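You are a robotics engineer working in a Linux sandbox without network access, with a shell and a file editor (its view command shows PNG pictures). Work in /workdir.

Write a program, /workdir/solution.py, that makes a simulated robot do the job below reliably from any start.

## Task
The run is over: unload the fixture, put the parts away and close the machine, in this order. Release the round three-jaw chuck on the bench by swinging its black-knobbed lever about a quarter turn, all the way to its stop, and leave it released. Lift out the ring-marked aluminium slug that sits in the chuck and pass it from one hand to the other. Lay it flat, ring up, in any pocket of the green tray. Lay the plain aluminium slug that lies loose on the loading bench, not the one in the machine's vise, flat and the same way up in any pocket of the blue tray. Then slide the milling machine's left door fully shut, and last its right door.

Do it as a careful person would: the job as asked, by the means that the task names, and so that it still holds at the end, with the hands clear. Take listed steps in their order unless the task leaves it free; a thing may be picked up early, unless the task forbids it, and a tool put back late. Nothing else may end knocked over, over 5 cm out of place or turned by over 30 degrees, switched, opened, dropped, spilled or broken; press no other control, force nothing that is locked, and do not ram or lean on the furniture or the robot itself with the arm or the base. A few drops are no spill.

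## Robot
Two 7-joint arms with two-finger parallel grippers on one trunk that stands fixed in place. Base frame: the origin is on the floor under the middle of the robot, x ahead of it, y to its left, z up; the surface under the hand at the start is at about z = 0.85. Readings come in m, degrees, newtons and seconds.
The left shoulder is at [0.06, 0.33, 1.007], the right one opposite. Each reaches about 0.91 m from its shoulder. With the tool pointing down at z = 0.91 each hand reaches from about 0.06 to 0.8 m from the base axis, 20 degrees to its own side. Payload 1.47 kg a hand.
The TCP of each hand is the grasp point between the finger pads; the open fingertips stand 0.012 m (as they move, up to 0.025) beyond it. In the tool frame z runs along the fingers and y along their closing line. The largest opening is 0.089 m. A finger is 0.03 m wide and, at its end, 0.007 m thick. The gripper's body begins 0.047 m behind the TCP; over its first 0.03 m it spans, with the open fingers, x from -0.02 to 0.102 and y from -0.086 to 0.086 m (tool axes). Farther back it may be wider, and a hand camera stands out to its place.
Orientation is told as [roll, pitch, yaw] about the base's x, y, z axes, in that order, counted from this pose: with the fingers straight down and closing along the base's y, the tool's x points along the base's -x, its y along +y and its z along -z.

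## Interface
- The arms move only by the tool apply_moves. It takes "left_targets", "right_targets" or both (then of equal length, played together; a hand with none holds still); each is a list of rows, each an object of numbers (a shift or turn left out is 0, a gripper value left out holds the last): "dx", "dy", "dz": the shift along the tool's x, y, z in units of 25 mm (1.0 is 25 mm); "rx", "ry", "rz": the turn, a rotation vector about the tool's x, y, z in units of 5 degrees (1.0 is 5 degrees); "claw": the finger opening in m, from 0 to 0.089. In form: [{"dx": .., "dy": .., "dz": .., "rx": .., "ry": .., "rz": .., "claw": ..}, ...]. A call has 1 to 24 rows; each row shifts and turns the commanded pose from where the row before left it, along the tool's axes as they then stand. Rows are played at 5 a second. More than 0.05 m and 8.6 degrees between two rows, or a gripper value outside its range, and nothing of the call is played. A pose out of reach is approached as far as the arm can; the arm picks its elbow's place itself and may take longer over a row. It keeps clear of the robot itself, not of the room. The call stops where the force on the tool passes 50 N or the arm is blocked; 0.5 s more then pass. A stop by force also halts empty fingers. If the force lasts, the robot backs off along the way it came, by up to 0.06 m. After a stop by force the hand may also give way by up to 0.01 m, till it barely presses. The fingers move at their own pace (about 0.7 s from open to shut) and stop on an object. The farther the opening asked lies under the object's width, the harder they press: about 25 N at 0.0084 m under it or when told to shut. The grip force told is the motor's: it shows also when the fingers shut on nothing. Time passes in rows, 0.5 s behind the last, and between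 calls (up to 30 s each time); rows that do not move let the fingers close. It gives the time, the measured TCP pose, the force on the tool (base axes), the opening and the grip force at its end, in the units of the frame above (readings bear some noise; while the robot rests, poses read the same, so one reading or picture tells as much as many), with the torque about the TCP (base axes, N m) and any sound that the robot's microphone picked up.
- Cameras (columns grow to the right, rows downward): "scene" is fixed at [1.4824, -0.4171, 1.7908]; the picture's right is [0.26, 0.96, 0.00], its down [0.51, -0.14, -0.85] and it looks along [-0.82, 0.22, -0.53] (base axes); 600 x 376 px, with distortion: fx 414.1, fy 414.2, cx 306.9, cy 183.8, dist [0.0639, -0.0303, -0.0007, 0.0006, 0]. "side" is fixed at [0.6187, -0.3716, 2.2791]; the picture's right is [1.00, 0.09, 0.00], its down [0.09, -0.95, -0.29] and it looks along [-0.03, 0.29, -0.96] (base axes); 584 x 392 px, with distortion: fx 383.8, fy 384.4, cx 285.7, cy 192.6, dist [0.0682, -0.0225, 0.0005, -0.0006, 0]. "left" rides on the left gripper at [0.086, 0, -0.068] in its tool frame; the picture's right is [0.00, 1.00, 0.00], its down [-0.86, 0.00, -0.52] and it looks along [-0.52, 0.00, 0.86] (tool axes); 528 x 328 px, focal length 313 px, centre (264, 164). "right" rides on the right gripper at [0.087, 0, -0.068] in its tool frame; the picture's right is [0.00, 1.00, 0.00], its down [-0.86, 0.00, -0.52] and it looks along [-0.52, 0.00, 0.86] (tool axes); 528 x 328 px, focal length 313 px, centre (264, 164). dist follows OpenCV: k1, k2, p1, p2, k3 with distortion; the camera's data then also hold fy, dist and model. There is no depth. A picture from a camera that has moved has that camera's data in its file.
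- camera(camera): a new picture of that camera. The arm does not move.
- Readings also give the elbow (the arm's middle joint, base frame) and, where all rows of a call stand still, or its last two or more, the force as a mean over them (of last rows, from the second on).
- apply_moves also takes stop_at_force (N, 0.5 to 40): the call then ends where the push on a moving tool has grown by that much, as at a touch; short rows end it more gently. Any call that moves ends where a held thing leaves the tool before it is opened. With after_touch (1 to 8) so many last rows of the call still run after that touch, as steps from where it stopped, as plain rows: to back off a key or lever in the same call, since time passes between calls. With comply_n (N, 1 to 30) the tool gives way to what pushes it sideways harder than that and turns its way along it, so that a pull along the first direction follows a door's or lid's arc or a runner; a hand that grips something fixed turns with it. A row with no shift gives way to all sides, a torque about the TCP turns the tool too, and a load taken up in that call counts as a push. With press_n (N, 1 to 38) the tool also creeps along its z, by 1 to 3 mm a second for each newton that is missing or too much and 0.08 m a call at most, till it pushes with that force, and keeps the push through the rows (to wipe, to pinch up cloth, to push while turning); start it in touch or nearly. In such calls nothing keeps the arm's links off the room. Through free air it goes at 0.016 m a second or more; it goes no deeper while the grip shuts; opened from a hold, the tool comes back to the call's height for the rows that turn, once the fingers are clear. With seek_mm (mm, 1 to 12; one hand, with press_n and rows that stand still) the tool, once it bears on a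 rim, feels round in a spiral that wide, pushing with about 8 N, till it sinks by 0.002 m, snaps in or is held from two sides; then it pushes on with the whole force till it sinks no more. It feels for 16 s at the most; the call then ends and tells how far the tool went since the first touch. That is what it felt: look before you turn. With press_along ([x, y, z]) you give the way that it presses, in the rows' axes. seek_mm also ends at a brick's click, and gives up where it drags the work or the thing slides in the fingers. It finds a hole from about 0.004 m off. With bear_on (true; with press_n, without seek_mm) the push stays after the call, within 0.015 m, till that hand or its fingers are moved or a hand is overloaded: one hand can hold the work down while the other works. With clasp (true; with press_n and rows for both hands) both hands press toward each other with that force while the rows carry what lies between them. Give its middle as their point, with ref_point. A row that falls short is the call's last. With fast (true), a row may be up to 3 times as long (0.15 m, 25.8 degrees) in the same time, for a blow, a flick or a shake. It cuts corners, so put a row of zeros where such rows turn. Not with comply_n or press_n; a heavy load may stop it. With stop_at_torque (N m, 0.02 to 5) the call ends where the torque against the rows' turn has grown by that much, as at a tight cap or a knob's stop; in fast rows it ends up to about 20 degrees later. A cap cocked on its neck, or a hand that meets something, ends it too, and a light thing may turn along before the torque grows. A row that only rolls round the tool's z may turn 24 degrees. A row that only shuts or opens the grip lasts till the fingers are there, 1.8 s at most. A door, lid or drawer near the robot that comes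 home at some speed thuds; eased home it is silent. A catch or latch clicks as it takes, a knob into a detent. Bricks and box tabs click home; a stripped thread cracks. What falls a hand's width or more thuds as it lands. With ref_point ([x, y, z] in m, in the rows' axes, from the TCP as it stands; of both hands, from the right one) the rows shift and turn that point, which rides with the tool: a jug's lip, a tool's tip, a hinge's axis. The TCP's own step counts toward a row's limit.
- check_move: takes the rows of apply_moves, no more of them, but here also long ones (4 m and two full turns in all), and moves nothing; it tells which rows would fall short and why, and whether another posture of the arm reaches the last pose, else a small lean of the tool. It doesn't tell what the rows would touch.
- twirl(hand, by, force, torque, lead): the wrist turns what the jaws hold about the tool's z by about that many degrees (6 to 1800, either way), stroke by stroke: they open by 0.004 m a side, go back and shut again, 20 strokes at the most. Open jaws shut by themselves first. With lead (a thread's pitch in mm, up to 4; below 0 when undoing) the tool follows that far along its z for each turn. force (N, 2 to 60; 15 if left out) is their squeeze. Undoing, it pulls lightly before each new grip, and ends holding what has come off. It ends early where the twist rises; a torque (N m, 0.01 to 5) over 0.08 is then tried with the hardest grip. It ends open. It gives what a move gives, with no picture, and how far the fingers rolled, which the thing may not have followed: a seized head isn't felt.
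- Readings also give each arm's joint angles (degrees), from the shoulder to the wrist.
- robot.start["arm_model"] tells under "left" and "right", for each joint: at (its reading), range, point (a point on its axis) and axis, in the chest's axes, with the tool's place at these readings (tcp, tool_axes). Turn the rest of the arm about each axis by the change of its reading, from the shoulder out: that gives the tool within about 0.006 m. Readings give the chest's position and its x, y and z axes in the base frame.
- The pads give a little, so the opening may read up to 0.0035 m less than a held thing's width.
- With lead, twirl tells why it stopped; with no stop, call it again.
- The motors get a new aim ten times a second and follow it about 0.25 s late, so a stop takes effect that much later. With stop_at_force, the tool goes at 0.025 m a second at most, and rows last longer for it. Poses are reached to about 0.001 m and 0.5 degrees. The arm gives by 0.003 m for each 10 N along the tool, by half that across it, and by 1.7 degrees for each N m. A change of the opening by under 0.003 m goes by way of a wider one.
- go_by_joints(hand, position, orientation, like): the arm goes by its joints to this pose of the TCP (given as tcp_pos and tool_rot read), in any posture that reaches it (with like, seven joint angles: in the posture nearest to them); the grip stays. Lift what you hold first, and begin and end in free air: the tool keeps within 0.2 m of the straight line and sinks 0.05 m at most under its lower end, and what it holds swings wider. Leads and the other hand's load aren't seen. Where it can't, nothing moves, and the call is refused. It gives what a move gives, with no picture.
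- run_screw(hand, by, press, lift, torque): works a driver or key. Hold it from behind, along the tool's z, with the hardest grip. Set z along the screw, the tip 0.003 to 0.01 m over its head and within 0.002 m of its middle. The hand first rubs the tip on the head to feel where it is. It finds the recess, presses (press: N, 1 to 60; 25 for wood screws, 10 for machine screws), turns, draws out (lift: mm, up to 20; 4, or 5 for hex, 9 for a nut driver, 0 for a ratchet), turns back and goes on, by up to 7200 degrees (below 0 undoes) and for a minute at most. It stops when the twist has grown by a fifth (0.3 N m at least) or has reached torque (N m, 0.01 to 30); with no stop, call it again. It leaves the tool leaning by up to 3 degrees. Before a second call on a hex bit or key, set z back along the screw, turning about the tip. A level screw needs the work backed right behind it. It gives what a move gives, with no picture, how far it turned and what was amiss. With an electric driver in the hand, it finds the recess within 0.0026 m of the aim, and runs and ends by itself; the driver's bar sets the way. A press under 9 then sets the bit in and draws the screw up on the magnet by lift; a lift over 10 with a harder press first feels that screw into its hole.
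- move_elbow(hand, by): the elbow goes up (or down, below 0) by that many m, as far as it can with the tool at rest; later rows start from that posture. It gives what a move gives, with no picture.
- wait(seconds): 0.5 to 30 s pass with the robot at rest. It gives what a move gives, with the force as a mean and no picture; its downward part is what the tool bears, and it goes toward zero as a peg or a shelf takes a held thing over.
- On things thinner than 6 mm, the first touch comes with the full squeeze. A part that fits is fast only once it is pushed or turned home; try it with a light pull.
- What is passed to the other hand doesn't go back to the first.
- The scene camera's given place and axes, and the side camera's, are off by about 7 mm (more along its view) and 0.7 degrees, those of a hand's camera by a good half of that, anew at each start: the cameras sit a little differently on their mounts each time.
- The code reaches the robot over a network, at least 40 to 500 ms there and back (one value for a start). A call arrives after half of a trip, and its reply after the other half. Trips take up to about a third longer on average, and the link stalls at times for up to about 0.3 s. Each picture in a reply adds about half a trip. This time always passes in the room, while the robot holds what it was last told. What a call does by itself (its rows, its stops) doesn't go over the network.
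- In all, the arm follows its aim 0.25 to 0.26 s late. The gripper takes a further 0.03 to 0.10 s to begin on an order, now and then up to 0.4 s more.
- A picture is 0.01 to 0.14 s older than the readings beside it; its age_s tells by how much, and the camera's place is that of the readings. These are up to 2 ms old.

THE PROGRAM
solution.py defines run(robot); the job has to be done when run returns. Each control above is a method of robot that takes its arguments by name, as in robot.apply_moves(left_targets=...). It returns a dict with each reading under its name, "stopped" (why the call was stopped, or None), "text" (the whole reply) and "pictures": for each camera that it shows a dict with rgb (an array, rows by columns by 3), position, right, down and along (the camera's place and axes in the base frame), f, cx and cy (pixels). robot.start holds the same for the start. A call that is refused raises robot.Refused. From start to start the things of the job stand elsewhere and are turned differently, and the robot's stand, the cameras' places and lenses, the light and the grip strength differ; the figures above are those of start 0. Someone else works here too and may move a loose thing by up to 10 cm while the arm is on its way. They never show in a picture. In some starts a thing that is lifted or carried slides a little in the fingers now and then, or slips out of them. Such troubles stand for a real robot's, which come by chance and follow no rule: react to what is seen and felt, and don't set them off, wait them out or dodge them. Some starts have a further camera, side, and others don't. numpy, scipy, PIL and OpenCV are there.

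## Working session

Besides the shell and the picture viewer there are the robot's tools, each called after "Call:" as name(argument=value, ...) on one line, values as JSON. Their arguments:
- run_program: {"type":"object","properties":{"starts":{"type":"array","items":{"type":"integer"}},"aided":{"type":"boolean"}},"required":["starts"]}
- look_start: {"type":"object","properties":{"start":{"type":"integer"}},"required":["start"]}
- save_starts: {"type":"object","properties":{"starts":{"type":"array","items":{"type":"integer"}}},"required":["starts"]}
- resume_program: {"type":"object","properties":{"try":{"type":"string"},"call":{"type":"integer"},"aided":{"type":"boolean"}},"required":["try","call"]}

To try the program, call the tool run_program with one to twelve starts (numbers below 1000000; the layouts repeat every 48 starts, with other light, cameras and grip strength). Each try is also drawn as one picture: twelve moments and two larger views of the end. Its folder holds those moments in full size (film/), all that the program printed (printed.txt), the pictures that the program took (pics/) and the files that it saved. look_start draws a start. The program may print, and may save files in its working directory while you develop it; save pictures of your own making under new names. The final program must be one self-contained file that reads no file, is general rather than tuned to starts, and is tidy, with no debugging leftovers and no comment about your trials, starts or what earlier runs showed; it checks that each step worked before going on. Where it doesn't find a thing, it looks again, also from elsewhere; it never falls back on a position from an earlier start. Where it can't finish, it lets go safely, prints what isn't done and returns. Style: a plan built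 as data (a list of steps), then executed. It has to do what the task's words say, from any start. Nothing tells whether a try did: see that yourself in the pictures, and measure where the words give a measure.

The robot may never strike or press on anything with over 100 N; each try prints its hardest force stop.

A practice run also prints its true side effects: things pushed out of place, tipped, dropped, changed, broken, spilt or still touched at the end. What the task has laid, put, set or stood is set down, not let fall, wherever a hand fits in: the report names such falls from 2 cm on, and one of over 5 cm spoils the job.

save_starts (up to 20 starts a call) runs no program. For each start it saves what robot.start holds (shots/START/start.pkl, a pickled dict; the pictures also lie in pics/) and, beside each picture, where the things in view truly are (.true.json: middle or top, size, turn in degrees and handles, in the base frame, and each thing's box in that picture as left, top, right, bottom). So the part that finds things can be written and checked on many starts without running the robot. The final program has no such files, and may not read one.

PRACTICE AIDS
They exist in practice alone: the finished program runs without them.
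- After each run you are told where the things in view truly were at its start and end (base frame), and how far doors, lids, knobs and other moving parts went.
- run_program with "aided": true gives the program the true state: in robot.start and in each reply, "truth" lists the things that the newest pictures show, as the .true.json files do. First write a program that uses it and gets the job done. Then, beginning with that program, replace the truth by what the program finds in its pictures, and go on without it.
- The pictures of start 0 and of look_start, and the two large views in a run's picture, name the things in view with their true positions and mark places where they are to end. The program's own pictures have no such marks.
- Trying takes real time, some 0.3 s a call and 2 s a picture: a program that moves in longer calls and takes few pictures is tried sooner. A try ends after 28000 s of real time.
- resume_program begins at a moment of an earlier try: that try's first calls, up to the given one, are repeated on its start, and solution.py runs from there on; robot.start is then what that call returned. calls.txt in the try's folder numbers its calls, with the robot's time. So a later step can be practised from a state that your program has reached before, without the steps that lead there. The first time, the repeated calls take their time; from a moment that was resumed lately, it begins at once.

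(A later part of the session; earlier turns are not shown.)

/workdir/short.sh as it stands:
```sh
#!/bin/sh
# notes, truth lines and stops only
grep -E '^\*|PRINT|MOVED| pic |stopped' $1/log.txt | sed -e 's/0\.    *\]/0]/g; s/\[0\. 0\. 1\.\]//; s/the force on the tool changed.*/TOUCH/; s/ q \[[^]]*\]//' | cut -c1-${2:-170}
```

Call:
run_program(starts=[3,7,8], aided=true)

```text
start 3: the program ran to its end; ended at 536 s after 284 calls; force stops 0; side effects: none; picture: runs/013_start3/film.png
truly, at the start (base frame, m): chuck lever middle [0.539, 0.301, 0.896], turned to 90.3 degrees (shut 0.0, open 100.0); ring-marked aluminium slug middle [0.64, 0.36, 0.918], turned -90.0 degrees; done tray top [0.332, -0.347, 0.855], turned -49.0 degrees; round aluminium slug middle [0.485, 0.417, 0.865], turned -99.0 degrees; raw tray top [0.363, 0.129, 0.855], turned 116.0 degrees; left sliding door middle [0.969, 0.541, 1.372], slid to 0.353 (shut 0.0, open 0.353); right sliding door middle [0.969, -0.576, 1.372], slid to 0.353 (shut 0.0, open 0.353)
truly, at the end (base frame, m): chuck lever middle [0.582, 0.461, 0.896], turned to -0.0 degrees (shut 0.0, open 100.0); ring-marked aluminium slug middle [0.361, -0.322, 0.87], turned -92.0 degrees; done tray top [0.332, -0.347, 0.855], turned -49.0 degrees; round aluminium slug middle [0.366, 0.211, 0.87], turned -125.0 degrees; raw tray top [0.363, 0.129, 0.855], turned 116.0 degrees; left sliding door middle [0.969, 0.188, 1.372], slid to -0.0 (shut 0.0, open 0.353); right sliding door middle [0.969, -0.223, 1.372], slid to -0.0 (shut 0.0, open 0.353); green parts tray middle [0.332, -0.347, 0.859], turned -49.0 degrees; inspection stamp middle [0.525, -0.25, 0.885], turned -85.0 degrees; right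 chuck jaw middle [0.614, 0.315, 0.911], slid to -0.0 (shut 0.0, open 0.01); ink pad middle [0.525, -0.36, 0.856], turned -93.0 degrees; left chuck jaw middle [0.614, 0.405, 0.911], slid to -0.0 (shut 0.0, open 0.01); blue parts tray middle [0.363, 0.129, 0.859], turned 116.0 degrees; chip brush middle [0.61, -0.33, 0.858], turned 88.0 degrees; oilstone middle [0.555, 0.15, 0.862], turned -15.0 degrees; rear chuck jaw middle [0.692, 0.36, 0.911], slid to -0.0 (shut 0.0, open 0.01)
truly, parts that move: chuck lever turns from 0 (shut) to 100 (open) degrees: 90.3 at the start, -0 to 90.3 on the way, -0 at the end; left sliding door slides from 0 (shut) to 353 (open) mm: 353 at the start, -0 to 353 on the way, -0 at the end; right sliding door slides from 0 (shut) to 353 (open) mm: 353 at the start, -0 to 353 on the way, -0 at the end; right chuck jaw slides from 0 (shut) to 10 (open) mm: 7.9 at the start, -0 to 7.9 on the way, -0 at the end; left chuck jaw slides from 0 (shut) to 10 (open) mm: 7.9 at the start, -0 to 7.9 on the way, -0 at the end; rear chuck jaw slides from 0 (shut) to 10 (open) mm: 7.9 at the start, -0 to 7.9 on the way, -0 at the end; gauge plunger knob slides from 0 (shut) to 15 (open) mm: -0 at the start, -0 to -0 on the way, -0 at the end; air valve lever turns from 0 (shut) to 90 (open) degrees: 90 at the start, 90 to 90 on the way, 90 at the end
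Trying again: the ring-marked slug cannot be made out in the right hand.
Trying again: the ring-marked slug left the right hand.
Trying again: the plain slug left the left hand.
The job is done.

start 7: the program ran to its end; ended at 578 s after 327 calls; force stops 0; side effects: none; picture: runs/013_start7/film.png
truly, at the start (base frame, m): chuck lever middle [0.539, 0.251, 0.896], turned to 90.3 degrees (shut 0.0, open 100.0); ring-marked aluminium slug middle [0.64, 0.31, 0.918], turned -90.0 degrees; done tray top [0.388, -0.302, 0.855], turned -91.0 degrees; round aluminium slug middle [0.351, 0.293, 0.865], turned 67.0 degrees; raw tray top [0.324, 0.004, 0.855], turned 174.0 degrees; left sliding door middle [0.969, 0.491, 1.372], slid to 0.353 (shut 0.0, open 0.353); right sliding door middle [0.969, -0.627, 1.372], slid to 0.353 (shut 0.0, open 0.353)
truly, at the end (base frame, m): chuck lever middle [0.582, 0.411, 0.896], turned to -0.0 degrees (shut 0.0, open 100.0); ring-marked aluminium slug middle [0.429, -0.229, 0.87], turned -117.0 degrees; done tray top [0.388, -0.302, 0.855], turned -91.0 degrees; round aluminium slug middle [0.329, 0.039, 0.87], turned 26.0 degrees; raw tray top [0.324, 0.004, 0.855], turned 174.0 degrees; left sliding door middle [0.969, 0.138, 1.372], slid to -0.0 (shut 0.0, open 0.353); right sliding door middle [0.969, -0.274, 1.372], slid to 0.0 (shut 0.0, open 0.353); green parts tray middle [0.388, -0.302, 0.859], turned -91.0 degrees; inspection stamp middle [0.525, -0.3, 0.885], turned -85.0 degrees; left chuck jaw middle [0.614, 0.355, 0.911], slid to -0.0 (shut 0.0, open 0.01); right chuck jaw middle [0.614, 0.265, 0.911], slid to -0.0 (shut 0.0, open 0.01); ink pad middle [0.525, -0.41, 0.856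], turned -93.0 degrees; chip brush middle [0.61, -0.38, 0.858], turned 88.0 degrees; rear chuck jaw middle [0.692, 0.31, 0.911], slid to -0.0 (shut 0.0, open 0.01)
truly, parts that move: chuck lever turns from 0 (shut) to 100 (open) degrees: 90.3 at the start, -0 to 90.3 on the way, -0 at the end; left sliding door slides from 0 (shut) to 353 (open) mm: 353 at the start, -0 to 353 on the way, -0 at the end; right sliding door slides from 0 (shut) to 353 (open) mm: 353 at the start, -0 to 353 on the way, 0 at the end; left chuck jaw slides from 0 (shut) to 10 (open) mm: 7.9 at the start, -0 to 7.9 on the way, -0 at the end; right chuck jaw slides from 0 (shut) to 10 (open) mm: 7.9 at the start, -0 to 7.9 on the way, -0 at the end; rear chuck jaw slides from 0 (shut) to 10 (open) mm: 7.9 at the start, -0 to 7.9 on the way, -0 at the end; gauge plunger knob slides from 0 (shut) to 15 (open) mm: -0 at the start, -0 to -0 on the way, -0 at the end; air valve lever turns from 0 (shut) to 90 (open) degrees: 90 at the start, 90 to 90 on the way, 90 at the end
Trying again: the right hand cannot reach [ 0.71 -0.23  0.99].
Trying again: a move of the left hand was refused (it found no way there; nothing moved).
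The job is done.

start 8: the program ran to its end; ended at 612 s after 295 calls; force stops 0; side effects: none; picture: runs/013_start8/film.png
truly, at the start (base frame, m): chuck lever middle [0.539, 0.301, 0.896], turned to 90.3 degrees (shut 0.0, open 100.0); ring-marked aluminium slug middle [0.64, 0.36, 0.918], turned -90.0 degrees; done tray top [0.342, -0.296, 0.855], turned -135.0 degrees; round aluminium slug middle [0.313, 0.327, 0.865], turned 173.0 degrees; raw tray top [0.373, 0.134, 0.855], turned 179.0 degrees; left sliding door middle [0.969, 0.541, 1.372], slid to 0.353 (shut 0.0, open 0.353); right sliding door middle [0.969, -0.577, 1.372], slid to 0.353 (shut 0.0, open 0.353)
truly, at the end (base frame, m): chuck lever middle [0.582, 0.461, 0.896], turned to -0.0 degrees (shut 0.0, open 100.0); ring-marked aluminium slug middle [0.368, -0.218, 0.87], turned -127.0 degrees; done tray top [0.342, -0.296, 0.855], turned -135.0 degrees; round aluminium slug middle [0.301, 0.172, 0.87], turned 141.0 degrees; raw tray top [0.373, 0.134, 0.855], turned 179.0 degrees; left sliding door middle [0.969, 0.188, 1.372], slid to -0.0 (shut 0.0, open 0.353); right sliding door middle [0.969, -0.224, 1.372], slid to -0.0 (shut 0.0, open 0.353); green parts tray middle [0.342, -0.296, 0.859], turned -135.0 degrees; inspection stamp middle [0.525, -0.25, 0.885], turned -85.0 degrees; right chuck jaw middle [0.614, 0.315, 0.911], slid to -0.0 (shut 0.0, open 0.01); ink pad middle [0.525, -0.36, 0.856], turned -93.0 degrees; left chuck jaw middle [0.614, 0.405, 0.911], slid to -0.0 (shut 0.0, open 0.01); blue parts tray middle [0.373, 0.134, 0.859], turned 179.0 degrees; chip brush middle [0.61, -0.33, 0.858], turned 88.0 degrees; oilstone middle [0.555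, 0.15, 0.862], turned -15.0 degrees; rear chuck jaw middle [0.692, 0.36, 0.911], slid to -0.0 (shut 0.0, open 0.01)
truly, parts that move: chuck lever turns from 0 (shut) to 100 (open) degrees: 90.3 at the start, -0 to 90.3 on the way, -0 at the end; left sliding door slides from 0 (shut) to 353 (open) mm: 353 at the start, -0 to 353 on the way, -0 at the end; right sliding door slides from 0 (shut) to 353 (open) mm: 353 at the start, -0 to 353 on the way, -0 at the end; right chuck jaw slides from 0 (shut) to 10 (open) mm: 7.9 at the start, -0 to 7.9 on the way, -0 at the end; left chuck jaw slides from 0 (shut) to 10 (open) mm: 7.9 at the start, -0 to 7.9 on the way, -0 at the end; rear chuck jaw slides from 0 (shut) to 10 (open) mm: 7.9 at the start, -0 to 7.9 on the way, -0 at the end; gauge plunger knob slides from 0 (shut) to 15 (open) mm: -0 at the start, -0 to -0 on the way, -0 at the end; tool drawer slides from 0 (shut) to 380 (open) mm: 0 at the start, 0 to 0 on the way, 0 at the end
Trying again: the ring-marked slug left the left hand.
Trying again: the ring-marked slug left the left hand.
Trying again: the plain slug left the left hand.
The job is done.
```

```bash
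cd /workdir && ./short.sh runs/013_start3 150 | grep -v ' pic ' ; echo; grep -B6 -A1 'PRINT Try' runs/013_start7/log.txt | cut -c1-170
```

```text
* survey ([0.6401 0.3619 0.918 ] -0.441 0.544) (([ 0.3321 -0.3484  0] 131.250 1.000) ([0.3641 0.1303 0] 115.750 0.735)) ([0.4831 0.4158 0.8693]  1.417
* search chuck ([0.6401 0.3606 0.918 ] -0.226 0.787)
* knob [0.5326 0.2969 0.903 ] 0.994
* knob [0.5315 0.2956 0.903 ] 0.976
16 <genexpr><release_chuck l t 41.0 [0.5802 0.473  0.9158] F [-0.4, -0.1, 0.5] w 0.034 stopped in row 12 (left hand): TOUCH
* knob [0.5774 0.4686 0.903 ] 0.995
* swing 92.836 90.737 True
* search ring-marked slug ([0.6399 0.3614 0.918 ]  1.258)
* located ring-marked slug ([0.6405 0.3601 0.9196]  1.351)
* ring 0.950
* grip [0.6465 0.3599 0.9316] -4.949 0.000 0.001
* held [0.6401 0.3597 0.9587] offset [-0.0065  0.      0.0158] 0.520 1.370
* spot [ 0.68 -0.07  0.92] 5.000 0.014
* held [ 0.6793 -0.0736  0.9159] offset [-0.007   0.      0.0211] 1.000 1.811
* set down [ 0.6822 -0.0805  0.8844] 68.000
50 <genexpr><lower<set_down<clear_h r t 103.4 [ 0.6835 -0.0799  0.8827] F [0.1, 0.1, 0.6] w 0.0574 stopped in row 14 (right hand): TOUCH
* search green tray ([ 0.3316 -0.3477  0] 131.500 1.000)
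* search ring-marked slug ([ 0.6821 -0.0685  0.8715] [ 0.1931 -0.1936  0.9619] 1.777)
* located ring-marked slug ([ 0.6838 -0.0709  0.8649]  1.715)
* ring 0.955
* grip [ 0.6838 -0.0709  0.8859] 0.000 0.000 0.000
* held [ 0.6773 -0.0742  0.945 ] offset [-0.0065  0.      0.0284] 20.000 0.484
PRINT Trying again: the ring-marked slug cannot be made out in the right hand.
* set down [ 0.68 -0.07  0.9 ] 0.000
72 <genexpr><go<set_down<clear_hand r t 143.4 [ 0.6835 -0.0718  0.9734] F [-0.1, 0.3, 0.4] w 0.0 stopped in row 1 (right hand): the held thing left th
PRINT Trying again: the ring-marked slug left the right hand.
* search green tray ([ 0.3314 -0.3474  0] 131.500 1.000)
* search ring-marked slug ([ 0.6732 -0.0746  0.8712] [ 0.0374 -0.2614  0.9645] 1.799)
* located ring-marked slug ([ 0.6734 -0.0771  0.8647]  1.694)
* ring 0.921
* grip [ 0.6734 -0.0771  0.8857] 0.000 0.000 0.000
* held [ 0.6735 -0.0771  0.9529] offset [0.0005 0.     0.0216] 0.000 1.382
* held [ 0.3286 -0.3232  0.9536] offset [0.0005 0.     0.0213] 0.480 1.523
* tray ([ 0.3313 -0.3473  0] 131.500 0.997)
* held [ 0.3599 -0.3239  0.901 ] offset [0.0009 0.     0.0211] 0.480 1.340
98 <genexpr><lower<stow r t 190.0 [ 0.3591 -0.3218  0.8908] F [-0.2, 0.1, -2.0] w 0.058 stopped in row 8 (right hand): TOUCH
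* held [ 0.3595 -0.3219  0.8695] offset [0.0006 0.     0.0213] 0.480 1.431
* depth [ 0.0003  0.0007 -0.0005]
* stowed ([ 0.3601 -0.3222  0.87  ]  1.867) [0.0009 0.0003 0] ([ 0.3311 -0.3474  0] 131.620 0.891)
* ring 0.926
* search blue tray ([0.3635 0.1295 0] 115.750 1.000)
* search plain slug ([0.4855 0.4211 0.8727] [-0.1032 -0.2671  0.9581] 1.197)
* located plain slug ([0.4848 0.4175 0.8641]  1.587)
* grip [0.4848 0.4175 0.8851] 0.000 0.000 0.000
* held [0.4849 0.417  0.9532] offset [-0.0005  0.      0.0221] 0.480 1.467
119 travel<stow l t 225.8 [0.3374 0.2227 0.9752] F [0.2, 0.6, 0.2] w 0.0 stopped (left hand): the held thing left the tool; the commanded pose is now 
PRINT Trying again: the plain slug left the left hand.
* search blue tray ([0.3634 0.1294 0] 115.750 1.000)
* search plain slug ([0.4619 0.3512 0.869 ]  1.188)
* located plain slug ([0.4635 0.3506 0.8642]  1.445)
* grip [0.4635 0.3506 0.8852] 0.000 0.000 0.000
* held [0.4611 0.3502 0.9531] offset [-0.0014  0.      0.0217] 0.000 1.355
* held [0.3371 0.2226 0.9539] offset [-0.0009  0.      0.021 ] 0.480 1.390
* tray ([0.3631 0.1291 0] 116.000 1.000)
* held [0.3636 0.2128 0.9003] offset [-0.0011  0.      0.0212] 0.000 1.337
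141 <genexpr><lower<stow l t 261.7 [0.3668 0.2108 0.8905] F [-0.6, 0.3, -2.2] w 0.0581 stopped in row 9 (left hand): TOUCH
* held [0.3658 0.2112 0.869 ] offset [-0.0009  0.      0.0215] 0.480 1.394
* depth [ 0.0016 -0.0008 -0.001 ]
* stowed ([0.3663 0.2113 0.8698]  1.635) [ 0.0021 -0.0007 -0.0002] ([0.3634 0.1293 0] 115.870 0.855)
* handle [0.8744 0.361  1.11  ] 0.459
* handle [0.8756 0.3622 1.11  ] 0.507
* handle [ 0.8744 -0.406   1.11  ] 0.811
* handle [ 0.8775 -0.4045  1.11  ] 0.837
261 <genexpr><shut_door l t 471.8 [0.8737 0.0097 1.1117] F [0.2, 1.4, 0.8] w 0.0341 stopped in row 13 (left hand): TOUCH
* door left [0.0064 0.0015 0.0007] True [4.7 3.9 0.1]
277 <genexpr><shut_door r t 519.4 [ 0.8731 -0.0501  1.112 ] F [0.8, -3.2, 0.9] w 0.035 stopped in row 15 (right hand): TOUCH
* door right [0.0045 0.0013 0.0008] True [ 1.1 -3.7  0.6]
PRINT The job is done.
* cpu 34.150

33 <genexpr><go<take<pass_slug l t 66.4 [0.6476 0.3101 0.9513] F [0.1, -0.1, -2.7] w 0.0581 q [2, 23, 0, 88, 0, 68, 0]  
34 <genexpr><rise<take<pass_slug l t 67.4 [0.6472 0.3103 0.9753] F [-0.7, -0.3, -1.6] w 0.0581 q [2, 22, 0, 85, 0, 71, 0]  
35 pic 10 ring- [0.641, 0.31, 0.962] tilt 0 round [0.351, 0.293, 0.865] tilt 0
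* held [0.637  0.3106 0.952 ] offset [-0.0102  0.      0.0232] 7.520 1.302
* spot [ 0.68 -0.12  0.92] 5.000 0.016
36 travel<pass_slug l t 71.0 [0.647  0.0545 0.9818] F [0.6, -0.5, -1.0] w 0.0581 q [22, 50, 3, 38, 1, 97, 29]  
PRINT Trying again: the right hand cannot reach [ 0.71 -0.23  0.99].
* set down [0.6531 0.1611 0.9007] -7.520
--
234 pic 43 ring- [0.429, -0.229, 0.87] tilt 0 round [0.329, 0.039, 0.87] tilt 0
* handle [ 0.8763 -0.4545  1.11  ] 0.622
235 travel<travel<park<find_doors r t 390.9 [ 0.4505 -0.246   1.2098] F [0.6, 0.1, 0.0] w 0.0724 q [23, -50, 0, 145, -56, 38, 62]  
236 travel<travel<park<find_doors r t 393.1 [ 0.3701 -0.3401  1.2204] F [0.4, -0.9, -0.7] w 0.0724 q [-2, -51, 0, 126, 1, 73, -2]  
237 travel<travel<shut_door l t 395.1 [0.5499 0.327  1.1782] F [-0.3, -0.5, -0.2] w 0.072 q [0, -31, 0, 138, 1, 16, -1]  
238 travel<travel<shut_door l t 395.1 [0.5499 0.327  1.1782] F [-0.3, -0.5, -0.2] w 0.072 q [0, -31, 0, 138, 1, 16, -1]  
PRINT Trying again: a move of the left hand was refused (it found no way there; nothing moved).
239 <genexpr><withdraw<clear_hands<c l t 398.3 [0.5    0.3274 1.211 ] F [0.4, -0.1, -0.8] w 0.0723 q [0, -41, 0, 140, 1, 26, -1]  
```

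```bash
cd /workdir && cat build.sh && wc -l src/*.py && cat src/a_head.py src/b_view.py
```

```text
#!/bin/sh
cd /workdir; cat src/*.py dev/hook.py > solution.py; python -m py_compile solution.py
  108 src/a_head.py
  126 src/b_view.py
  286 src/c_find.py
   28 src/d_door.py
  223 src/e_arm.py
  405 src/f_job.py
 1176 total
"""Unload the chuck, put both slugs into their trays and shut the mill's doors.

All places come from the two hand cameras. Lengths are in metres, angles in
degrees, forces in newtons; places are in the base frame unless said otherwise.
"""
import itertools
from collections import namedtuple

import cv2
import numpy as np
from scipy.spatial.transform import Rotation

# Sizes of the things; heights are above the floor.
BENCH = 0.85
SLUG_RADIUS, SLUG_HEIGHT, SLUG_CHAMFER, RING_RADIUS = 0.029, 0.030, 0.0015, 0.014
TRAY_HALF = np.array([0.113, 0.0765])
TRAY_FLOOR, TRAY_RIM = BENCH + 0.005, BENCH + 0.018
POCKETS = [(u, v) for u in (-0.074, 0.0, 0.074) for v in (-0.0373, 0.0373)]
TRAY_HUES = {"green": (110, 160), "blue": (198, 228)}
CHUCK_PLATE_RADIUS, CHUCK_PLATE = 0.0625, BENCH + 0.053
KNOB_RADIUS, KNOB_MIDDLE = 0.011, BENCH + 0.053
HANDLE_RADIUS, HANDLE_GRIP, SHUT_HANDLE_GAP = 0.014, BENCH + 0.26, 0.061

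# The least clarity at which each thing counts as seen.
SLUG_SEEN, RING_SEEN, CHUCK_SEEN, KNOB_SEEN, TRAY_SEEN, HANDLE_SEEN = 0.65, 0.5, 0.45, 0.6, 0.8, 0.2

CAMERA_PLACE, CAMERA_TILT = np.array([0.0865, 0.0, -0.068]), 31  # in the tool frame

X, Y, Z = np.eye(3)


class Setback(Exception):
    """A step cannot be done."""


class Mishap(Exception):
    """Something went wrong that a new attempt at the step may put right."""


# --------------------------------------------------------------------------- geometry

def turn(axis, degrees):
    """Rotation matrix about a unit axis."""
    return Rotation.from_rotvec(np.radians(degrees) * np.asarray(axis)).as_matrix()


def unit(vectors):
    return vectors / np.linalg.norm(vectors, axis=-1, keepdims=True)


def heading(degrees):
    """Level unit vectors at these azimuths."""
    angle = np.radians(degrees)
    return np.stack([np.cos(angle), np.sin(angle), 0 * angle], -1)


def azimuth(vector):
    return np.degrees(np.arctan2(vector[1], vector[0]))


def wrap(degrees, period=360):
    return (degrees + period / 2) % period - period / 2


def at_height(point, z):
    return np.array([point[0], point[1], z])


def apart(a, b):
    """Level distance between points."""
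    return np.linalg.norm((a - b)[..., :2], axis=-1)


def aim(towards, tilt=0):
    """Tool axes with the camera on the side of an azimuth and the fingers tilted from
    straight down towards it."""
    return turn(Z, towards) @ turn(Y, -tilt) @ turn(X, 180)


def spokes(axes, count):
    """Outward and lengthwise directions round circles with these axes."""
    first = unit(np.cross(axes, [0.48, 0.36, 0.001]))
    first, second = first[..., None, :], np.cross(axes, first)[..., None, :]
    angles = np.linspace(0, 2 * np.pi, count, endpoint=False)[:, None]
    return (np.cos(angles) * first + np.sin(angles) * second,
            np.cos(angles) * second - np.sin(angles) * first)


def grid(*axes):
    """All combinations of the values along each axis, one a row."""
    return np.stack(np.meshgrid(*axes, indexing="ij"), -1).reshape(-1, len(axes))


def around(middle, reach, step):
    """A grid of rows about the middle row."""
    return middle + grid(*[np.arange(-r, r + s / 2, s) for r, s in zip(reach, step)])


def best_fit(score, middle, reach, step):
    """The row of numbers with the highest score: on a grid first, then ever finer."""
    rows = around(np.asarray(middle, float), reach, step)
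    step = np.where(np.asarray(reach) > 0, step, 0.0)
    moves = np.unique(grid(*[(-s, 0, s) for s in step]), axis=0)
    for scale in (0.5, 0.5, 0.5, 0.25, 0.25, 0.25, 0.12, 0.12, 0):
        values = np.concatenate([score(rows[i:i + 2000]) for i in range(0, len(rows), 2000)])
        best = rows[values.argmax()]
        rows = best + scale * moves
    return best, values.max()


# --------------------------------------------------------------------------- pictures

def fingertip(opening):
    """How far the fingertips stand beyond the TCP at this opening."""
    return np.sqrt(0.055 ** 2 - (opening / 2 - 0.009) ** 2) - 0.030


def sample(image, pixels):
    """Image values at places given as (..., 2), zero outside."""
    flat = (pixels.reshape(-1, 2) - 0.5).astype(np.float32)
    count = len(flat)
    flat = np.pad(flat, ((0, -count % 1024), (0, 0))).reshape(-1, 1024, 2)
    values = cv2.remap(image, flat, None, cv2.INTER_LINEAR).reshape(flat.size // 2, -1)
    return values[:count].reshape(pixels.shape[:-1] + image.shape[2:])


def colour_cast(picture):
    """A camera's colour cast, from a picture that shows mostly the grey bench."""
    rgb = np.asarray(picture["rgb"], np.float32).reshape(-1, 3) + 1
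    return np.median(rgb / rgb.mean(1, keepdims=True), axis=0)


def uncoloured(rgb):
    """Where an image is neither dark nor coloured, like the bench and bare metal."""
    grey = rgb.mean(2)
    return (grey > 55) & (np.ptp(rgb, axis=2) < 0.3 * grey)


def slopes(image):
    """Change of an image per pixel, to the right and downward."""
    smooth = cv2.GaussianBlur(image, (0, 0), 0.7)
    return np.dstack([cv2.Sobel(smooth, cv2.CV_32F, 1, 0), cv2.Sobel(smooth, cv2.CV_32F, 0, 1)]) / 8


class View:
    """A hand camera's picture with the pose it was taken from."""

    def __init__(self, picture, tcp, tool, opening, mount, cast):
        self.tcp, self.tool, self.opening = tcp, tool, opening
        axes = np.array([picture["right"], picture["down"], picture["along"]], float).T
        self.origin = tcp + tool @ CAMERA_PLACE + axes @ mount[:3]
        self.axes = axes @ turn(Z, mount[3])
        self.focal, self.centre = picture["f"], np.array([picture["cx"], picture["cy"]])
        rgb = np.asarray(picture["rgb"], np.float32) / np.float32(cast)
        self.rgb = rgb * (120 / np.median(rgb.mean(2)))
        self.grey = self.rgb.mean(2)
        self.slopes = slopes(self.grey)
        self.clear = np.ones_like(self.grey)
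        self.clear[[0, -1]] = self.clear[:, [0, -1]] = 0
        half, tip = opening / 2, fingertip(opening)
        for side in (-1, 1):
            for x, y, z in ((0.0155, (0, 0.0075), (0, -0.05)), (0.011, (0, 0.013), (-0.005, -0.05)),
                            (0.016, (0, 0.04), (-0.034, -0.06))):
                self.hide(tcp + grid((-x, x), side * (half + np.array(y)), tip + np.array(z)) @ tool.T)

    def project(self, points):
        local = (points - self.origin) @ self.axes
        return self.centre + self.focal * local[..., :2] / np.maximum(local[..., 2:], 0.01)

    def spanned(self, points):
        """The part of the picture that these points span, as a mask."""
        hull = cv2.convexHull(self.project(points).astype(np.int32))
        return cv2.polylines(cv2.fillConvexPoly(np.zeros(self.grey.shape, np.uint8), hull, 1), [hull], True, 1, 5)

    def hide(self, points):
        """Leave out the part of the picture that these points span."""
        self.clear[self.spanned(points) > 0] = 0

    def erase(self, points):
        """Paint over the part that these points span with the colours round it."""
        rgb = np.clip(self.rgb, 0, 255).astype(np.uint8)
        self.rgb = cv2.inpaint(rgb, self.spanned(points), 5, cv2.INPAINT_TELEA).astype(np.float32)

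    def values(self, image, points):
        """Image values where these points appear, and how far each is in sight."""
        pixels = self.project(points)
        return sample(image, pixels), sample(self.clear, pixels)

    def crossing(self, points, outwards, along, field=None):
        """Slope of the picture across and along an outline, and how far it is in sight."""
        pixels = self.project(points)
        tangent = self.project(points + 0.001 * along) - pixels
        tangent /= np.linalg.norm(tangent, axis=-1, keepdims=True) + 1e-9
        normal = tangent[..., ::-1] * (1, -1)
        out = self.project(points + 0.001 * outwards) - pixels
        normal *= np.sign((normal * out).sum(-1, keepdims=True))
        slope = sample(self.slopes if field is None else field, pixels)
        return (slope * normal).sum(-1), (slope * tangent).sum(-1), sample(self.clear, pixels)

    def edges(self, points, outwards, along):
        """How clearly each point lies on an edge that runs that way, and how far it is in sight."""
        across, lengthwise, seen = self.crossing(points, outwards, along)
        power = across ** 2
        return power ** 1.15 / (power + 8 * lengthwise ** 2 + 2) / 2, seen


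def finger_outline(opening):
    """Points on the fingers' outline as their camera sees it, with the outward and the
    lengthwise direction at each, in the tool frame."""
    half, tip = opening / 2, fingertip(opening)
    lines = [((0.0140, half + 0.0025, tip), (0.0140, half + 0.0060, tip), Z),
             ((0.0090, half, tip - 0.0005), (-0.0090, half, tip - 0.0005), Z),
             ((-0.0150, half, tip - 0.0060), (-0.0150, half, tip - 0.0180), -X),
             ((0.0150, half + 0.0071, tip - 0.0030), (0.0150, half + 0.0071, tip - 0.0100), Y)]
    rows = [(point * flip, out * flip, (np.subtract(b, a)) * flip * 100)
            for flip in (np.array([1, 1, 1]), np.array([1, -1, 1]))
            for a, b, out in lines for point in np.linspace(a, b, 8)]
    return np.array(rows).transpose(1, 0, 2)


def fit_mount(views):
    """How a camera sits on its mount (a shift along its own axes, and its roll), judged by
    where it shows the fingers."""
    def score(rows):
        total = 0
        for view in views:
            points, outwards, along = finger_outline(view.opening) @ view.tool.T
            points = points + view.tcp - (rows[:, :3] @ view.axes.T)[:, None]
            points -= np.radians(rows[:, 3, None, None]) * np.cross(view.axes[:, 2], points - view.origin)
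            total = total + np.sqrt(np.maximum(view.crossing(points, outwards, along)[0], 0)).mean(1)
        return total / len(views)

    rough, _ = best_fit(score, np.zeros(4), (0.010, 0.010, 0.018, 0), (0.001, 0.001, 0.0015, 1))
    return best_fit(score, rough, (0.001, 0.001, 0.002, 1.2), (0.0005, 0.0005, 0.0005, 0.3))[0]
```

```bash
cd /workdir && cat src/c_find.py src/d_door.py
```

```text
# --------------------------------------------------------------------------- the bench

def spread(values, stencil):
    return cv2.filter2D(values, -1, stencil.astype(np.float32), borderType=cv2.BORDER_CONSTANT)


class Map:
    """A level grid over the bench; rows run along x, columns along y."""

    def __init__(self, middle=(0.54, 0.1), reach=(0.38, 0.75), cell=0.002):
        self.cell = cell
        xs, ys = (m + np.arange(-r, r + cell / 2, cell) for m, r in zip(middle, reach))
        self.places = grid(xs, ys, [0.0]).reshape(len(xs), len(ys), 3)

    def paint(self, view, image, z):
        """An image of a view laid out at height z, and the cells that the view has in sight."""
        pixels = self.cell * view.focal / max(view.origin[2] - z, 0.05)
        if pixels > 1.6:
            image = cv2.GaussianBlur(image, (0, 0), 0.35 * pixels)
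        values, seen = view.values(image, self.places + z * Z)
        return values, cv2.erode((seen > 0.99).astype(np.float32), np.ones((3, 3)))

    def offsets(self, reach):
        """The x and y offsets of a square stencil's cells from its middle."""
        count = int(np.ceil(reach / self.cell))
        return np.mgrid[-count:count + 1, -count:count + 1] * self.cell

    def peaks(self, values, count, spacing):
        """The places and values of the highest peaks."""
        values, found = values.copy(), []
        for _ in range(count):
            cell = np.unravel_index(values.argmax(), values.shape)
            found.append((self.places[cell], values[cell]))
            values[apart(self.places, self.places[cell]) < spacing] = -np.inf
        return found

    def discs(self, views, z, radius):
        """For each cell, how well the views show a level disc of bare metal about it (1 at best)."""
        dx, dy = self.offsets(radius + 2 * self.cell)
        band = np.maximum(1 - np.abs(np.hypot(dx, dy) - radius) / self.cell, 0)
        band /= band.sum()
        inside = np.hypot(dx, dy) < 0.8 * radius
        double = 2 * np.arctan2(dy, dx)
        votes, sight = 0, 0
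        for view in views:
            rgb, seen = self.paint(view, view.rgb, z)
            gy, gx = slopes(rgb.mean(2)).transpose(2, 0, 1)
            weight = seen / (gx ** 2 + gy ** 2 + 9)
            rim = (spread((gx ** 2 - gy ** 2) * weight, band * np.cos(double))
                   + spread(2 * gx * gy * weight, band * np.sin(double)))
            votes = votes + rim * spread(np.float32(uncoloured(rgb)), inside / inside.sum())
            sight = sight + spread(seen, band)
        return votes / np.maximum(sight, 0.8)


class Room(Map):
    """Where the bench is bare, by the latest view that shows each place."""

    def __init__(self):
        super().__init__()
        self.bare = np.zeros(self.places.shape[:2], np.uint8)
        self.extent = np.float32(self.bare)

    def update(self, view):
        rgb, seen = self.paint(view, view.rgb, BENCH + 0.01)
        smooth = np.linalg.norm(slopes(rgb.mean(2)), axis=2) < 8
        self.bare[seen > 0] = cv2.medianBlur(np.uint8(smooth & uncoloured(rgb)), 3)[seen > 0]
        self.extent = cv2.distanceTransform(self.bare, cv2.DIST_L2, 5) * self.cell

    def lack(self, points, need):
        """By how much the bare bench round each point falls short of this radius."""
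        cells = (points - self.places[0, 0])[..., 1::-1] / self.cell + 0.5
        return np.maximum(need - sample(self.extent, cells), 0)


# --------------------------------------------------------------------------- slugs

Slug = namedtuple("Slug", "middle axis clarity")


def slug_outline(middle, axis, margin=0.002):
    """Points round both rims of a slug."""
    rim = (SLUG_RADIUS + margin) * spokes(axis, 20)[0]
    return middle + np.vstack([rim + side * (SLUG_HEIGHT / 2 + margin) * axis for side in (-1, 1)])


def slug_clarity(views, middles, axes):
    """How clearly the views show a slug's rims in each of these poses: the rim of the face
    towards the camera, and the two ends of the wall where that is in sight."""
    axes = np.broadcast_to(axes, middles.shape)
    outwards, along = spokes(axes, 40)
    total, sight = 0, 0
    for view in views:
        eye = view.origin - middles
        up = (np.sign((eye * axes).sum(1))[:, None] * axes)[:, None]
        facing = ((eye[:, None] * outwards).sum(2) - SLUG_RADIUS) / np.linalg.norm(eye, axis=1, keepdims=True)
        facing, wall = np.clip(facing / 0.15, 0, 1), SLUG_HEIGHT / 2 - SLUG_CHAMFER
        edge, seen = view.edges(middles[:, None] + SLUG_HEIGHT / 2 * up + (SLUG_RADIUS - SLUG_CHAMFER) * outwards,
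                                outwards, along)
        total, sight = total + (edge * seen).sum(1), sight + seen.sum(1)
        for height, weight in ((wall, 0.5), (-wall, 1.0)):
            edge, seen = view.edges(middles[:, None] + height * up + SLUG_RADIUS * outwards, outwards, along)
            total = total + weight * ((edge - 0.3) * seen * facing).sum(1)
    return total / np.maximum(sight, 32)


def fit_slug(views, middle, axis, lean=0.0):
    """The slug near a pose that best follows the views' edges; its axis may lean by so many degrees."""
    sight = unit(middle - views[-1].origin)
    shifts, leans = np.vstack([spokes(sight, 4)[0][:2], sight]), spokes(axis, 4)[0][:2]

    def poses(rows):
        axes = unit(axis + np.tan(np.radians(rows[:, 3:])) @ leans)
        return middle + rows[:, :3] @ shifts + (axis - axes) * SLUG_HEIGHT / 2, axes

    def score(rows):
        middles, axes = poses(rows)
        lowest = middles[:, 2] - SLUG_HEIGHT / 2 * np.abs(axes[:, 2]) - SLUG_RADIUS * np.hypot(*axes[:, :2].T)
        return slug_clarity(views, middles, axes) - 50 * np.maximum(BENCH - 0.001 - lowest, 0)

    reach, step = (0.001, 0.001, 0.003) if lean else (0.004, 0.004, 0.009), (0.001, 0.001, 0.003, 6, 6)
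    row, clarity = best_fit(score, np.zeros(5), (*reach, lean, lean), step)
    return Slug(*(values[0] for values in poses(row[None])), clarity)


def find_slug(views, area, wanted):
    """The clearest slug in an area whose place is wanted; it may lie flat, raised or leaning."""
    slugs = [fit_slug(views, at_height(place, top - SLUG_HEIGHT / 2), Z)
             for top in (BENCH + SLUG_HEIGHT + 0.003, BENCH + 0.055, CHUCK_PLATE + SLUG_HEIGHT)
             for place, _ in area.peaks(area.discs(views, top, SLUG_RADIUS - 0.001) * wanted(area.places), 3, 0.02)]
    flat = max(slugs, key=lambda slug: slug.clarity)
    leaning = fit_slug(views, flat.middle, Z, 30)
    return leaning if leaning.axis[2] < np.cos(np.radians(6)) and leaning.clarity > 1.05 * flat.clarity else flat


def fit_held_slug(view, offset, swivel):
    """The slug between a hand's fingers: its middle in the tool frame, how far it has
    swivelled about the closing line, and how clearly it shows."""
    def poses(rows):
        angles = np.radians(rows[:, 3:])
        return rows[:, :3] @ view.tool.T + view.tcp, (np.cos(angles) * Z + np.sin(angles) * X) @ view.tool.T

    row, clarity = best_fit(lambda rows: slug_clarity([view], *poses(rows)), np.append(offset, swivel),
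                            (0.009, 0, 0.012, 20), (0.001, 0.001, 0.001, 4))
    return row[:3], row[3], clarity


def ring_clarity(view, slug):
    """How clearly a view shows a ring on the face that the slug's axis points out of (1 at best)."""
    outwards, along = spokes(slug.axis, 32)
    face = slug.middle + slug.axis * SLUG_HEIGHT / 2
    shifts = around(np.zeros(2), (0.005, 0.005), (0.0005, 0.0005)) @ outwards[[0, 8]]
    scores = []
    for radius in RING_RADIUS + np.arange(-0.0015, 0.002, 0.0005):
        across, lengthwise, seen = view.crossing(face + shifts[:, None] + radius * outwards, outwards, along)
        scores.append(((across ** 2 - lengthwise ** 2) / (across ** 2 + lengthwise ** 2 + 2) * seen).mean(1))
    return np.max(scores)


# --------------------------------------------------------------------------- chuck

Chuck = namedtuple("Chuck", "middle jaw clarity")


def darkness(views, points):
    """Mean darkness (0 to 1) over the last but one axis of the points."""
    total, sight = 0, 0
    for view in views:
        grey, seen = view.values(view.grey, points)
        total = total + (np.clip((100 - grey) / 50, 0, 1) * seen).sum(-1)
        sight = sight + seen.sum(-1)
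    return total / np.maximum(sight, points.shape[-2] / 2)


def find_chuck(views):
    """The chuck, known by a dark foot under the rims of its plate and of the slug."""
    bench = Map()
    rims = (bench.discs(views, CHUCK_PLATE, CHUCK_PLATE_RADIUS)
            + bench.discs(views, CHUCK_PLATE + SLUG_HEIGHT, SLUG_RADIUS - SLUG_CHAMFER))
    foot = 0.074 * heading(np.arange(0, 360, 10)) + (BENCH + 0.015) * Z
    place, clarity = max(((place, (votes + darkness(views, place + foot)) / 3)
                          for place, votes in bench.peaks(rims, 6, 0.03)), key=lambda pair: pair[1])
    middle, _ = best_fit(lambda rows: slug_clarity(views, rows, Z), at_height(place, CHUCK_PLATE + SLUG_HEIGHT / 2),
                         (0.004, 0.004, 0), (0.001, 0.001, 1))
    return Chuck(middle, find_jaw(views, middle), clarity)


def find_jaw(views, middle):
    """The azimuth of one of the chuck's three jaws."""
    angles = np.arange(0, 120)
    bars = heading(angles[:, None, None] + np.array([0, 120, 240])[:, None]) * np.linspace(0.04, 0.058, 6)[:, None]
    dark = darkness(views, at_height(middle, CHUCK_PLATE + 0.012) + bars.reshape(len(angles), -1, 3))
    return np.degrees(np.angle((dark - dark.mean()) @ np.exp(3j * np.radians(angles)))) / 3


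def find_knob(view, chuck):
    """The middle of the lever's knob, and how much darker it is than what surrounds it."""
    places = around(at_height(chuck.middle, KNOB_MIDDLE), (0.16, 0.16, 0), (0.002, 0.002, 1))
    places = places[np.abs(apart(places, chuck.middle) - 0.13) < 0.03]
    outwards, _ = spokes(unit(places - view.origin), 16)
    inner, outer = (darkness([view], places[:, None] + share * KNOB_RADIUS * outwards) for share in (0.8, 1.7))
    contrast = (inner - outer) * view.values(view.grey, places)[1]
    core = (contrast >= 0.85 * contrast.max()) & (apart(places, places[contrast.argmax()]) < KNOB_RADIUS)
    return places[core].mean(0), contrast.max()


# --------------------------------------------------------------------------- trays

Tray = namedtuple("Tray", "middle yaw clarity")


def tint(view, colour):
    """How surely each pixel has a tray's colour (0 to 1)."""
    hue, saturation, value = cv2.cvtColor(view.rgb, cv2.COLOR_RGB2HSV).transpose(2, 0, 1)
    low, high = TRAY_HUES[colour]
    return (np.clip((saturation - 0.13) / 0.16, 0, 1) * np.clip((value - 15) / 15, 0, 1)
            * ((hue > low) & (hue < high))).astype(np.float32)


def tray_points(rows, local):
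    """Points given in a tray's own axes, for trays given as rows of x, y and yaw."""
    local = np.asarray(local, float)
    u, v = heading(rows[..., 2:3]), heading(rows[..., 2:3] + 90)
    return (rows * (1, 1, 0))[..., None, :] + local[:, :1] * u + local[:, 1:2] * v + local[:, 2:] * Z


def tray_border(margin=0.0):
    """Points round a tray's outline in its own axes, with outward and lengthwise directions."""
    rows = []
    for (out, along), (depth, length) in (((X, Y), TRAY_HALF), ((Y, X), TRAY_HALF[::-1])):
        for side, place in itertools.product((-1, 1), np.arange(-length + 0.008, length - 0.006, 0.006)):
            rows.append((side * (depth + margin) * out + place * along, side * out, along))
    return np.array(rows).transpose(1, 0, 2)


def fit_tray(views, colour, middle, yaw):
    """The tray near a pose whose outline best follows the colour's edge. Its clarity is the
    share of its inside or of its surround that has the colour it should in the last view."""
    tints = [tint(view, colour) for view in views]
    fields = [slopes(image) for image in tints]
    border, outwards, along = tray_border()

    def score(rows):
        points = tray_points(rows, border)
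        out, run = (tray_points(rows * (0, 0, 1), local) for local in (outwards, along))
        total = 0
        for view, field in zip(views, fields):
            facing = ((view.origin - points) * out).sum(-1, keepdims=True) > 0
            across, _, seen = view.crossing(points + np.where(facing, BENCH + 0.001, TRAY_RIM - 0.001) * Z,
                                            out, run, field)
            total = total + (np.maximum(-across, 0) * seen).sum(1)
        return total

    row, _ = best_fit(score, at_height(middle, yaw), (0.006, 0.006, 4), (0.001, 0.001, 1))
    inside = grid(*[np.linspace(0.005 - half, half - 0.005, 25) for half in TRAY_HALF], [TRAY_RIM])
    shares = []
    for local, wanted in ((inside, 1), (tray_border(0.02)[0] + TRAY_RIM * Z, 0)):
        value, seen = views[-1].values(tints[-1], tray_points(row, local))
        shares.append((np.abs(value - wanted) < 0.5) @ seen / max(seen.sum(), 0.1 * len(local)))
    return Tray(row * (1, 1, 0), row[2], min(shares))


def find_tray(views, colour):
    """The tray of this colour, wherever the views show it."""
    bench = Map(cell=0.004)
    evidence = 0
    for view in views:
        values, seen = bench.paint(view, tint(view, colour), TRAY_RIM - 0.005)
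        evidence = evidence + (2 * values - 1) * seen
    evidence = np.clip(evidence, -1, 1).astype(np.float32)
    dx, dy = bench.offsets(np.linalg.norm(TRAY_HALF) + 0.015)
    options = []
    for yaw in range(0, 180, 3):
        cos, sin, _ = heading(yaw)
        beyond = np.maximum(np.abs(dx * cos + dy * sin) - TRAY_HALF[0], np.abs(dy * cos - dx * sin) - TRAY_HALF[1])
        votes = spread(evidence, np.where(beyond < 0, 1, np.where(beyond < 0.012, -0.3, 0)))
        options.append((*bench.peaks(votes, 1, 0)[0], yaw))
    middle, _, yaw = max(options, key=lambda option: option[1])
    return fit_tray(views, colour, middle, yaw)


def pockets(tray):
    """The middles of a tray's pocket floors."""
    return tray_points(at_height(tray.middle, tray.yaw), [(u, v, TRAY_FLOOR) for u, v in POCKETS])


# --------------------------------------------------------------------------- door handles

def handle_clarity(views, places):
    """How well views from one height show an upright chrome bar before a black stile at each
    place. Such a bar mirrors the room in bands that lie alike in all of the views."""
    line = places[:, None] * (1, 1, 0) + np.linspace(HANDLE_GRIP - 0.02, HANDLE_GRIP + 0.17, 24)[:, None] * Z
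    looks, bands = [], []
    for view in views:
        aside = np.cross(Z, places - view.origin)[:, None]
        aside *= HANDLE_RADIUS / np.linalg.norm(aside, axis=2, keepdims=True)
        sides = np.array([-aside, aside])
        rims = np.sqrt(np.abs(view.crossing(line + 0.95 * sides, sides, Z)[0])).mean((0, 2)) / 4
        backing = darkness([view], line + 1.5 * sides).max(0)
        shine = 1 - darkness([view], line + 0.5 * sides).max(0)
        looks.append((0.3 + rims) * (0.15 + backing) * shine)
        colours = np.mean([view.values(view.rgb, line + share * sides)[0] for share in (0.25, 0.45, 0.65)], 0)
        bands.append(colours - colours.mean(2, keepdims=True))
    shared = np.mean([(a * b).mean((2, 3)) for a, b in itertools.combinations(bands, 2)], 0)
    agreement = shared / (np.mean([(band ** 2).mean((2, 3)) for band in bands], 0) + 150)
    return np.mean(looks, 0) * np.maximum(agreement.min(0), 0)


def find_handle(views, near, reach):
    """The place of a door handle within this reach of a place, and how clearly it shows."""
    return best_fit(lambda rows: handle_clarity(views, rows), at_height(near, HANDLE_GRIP),
                    (*reach, 0), (0.005, 0.002, 1))
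```

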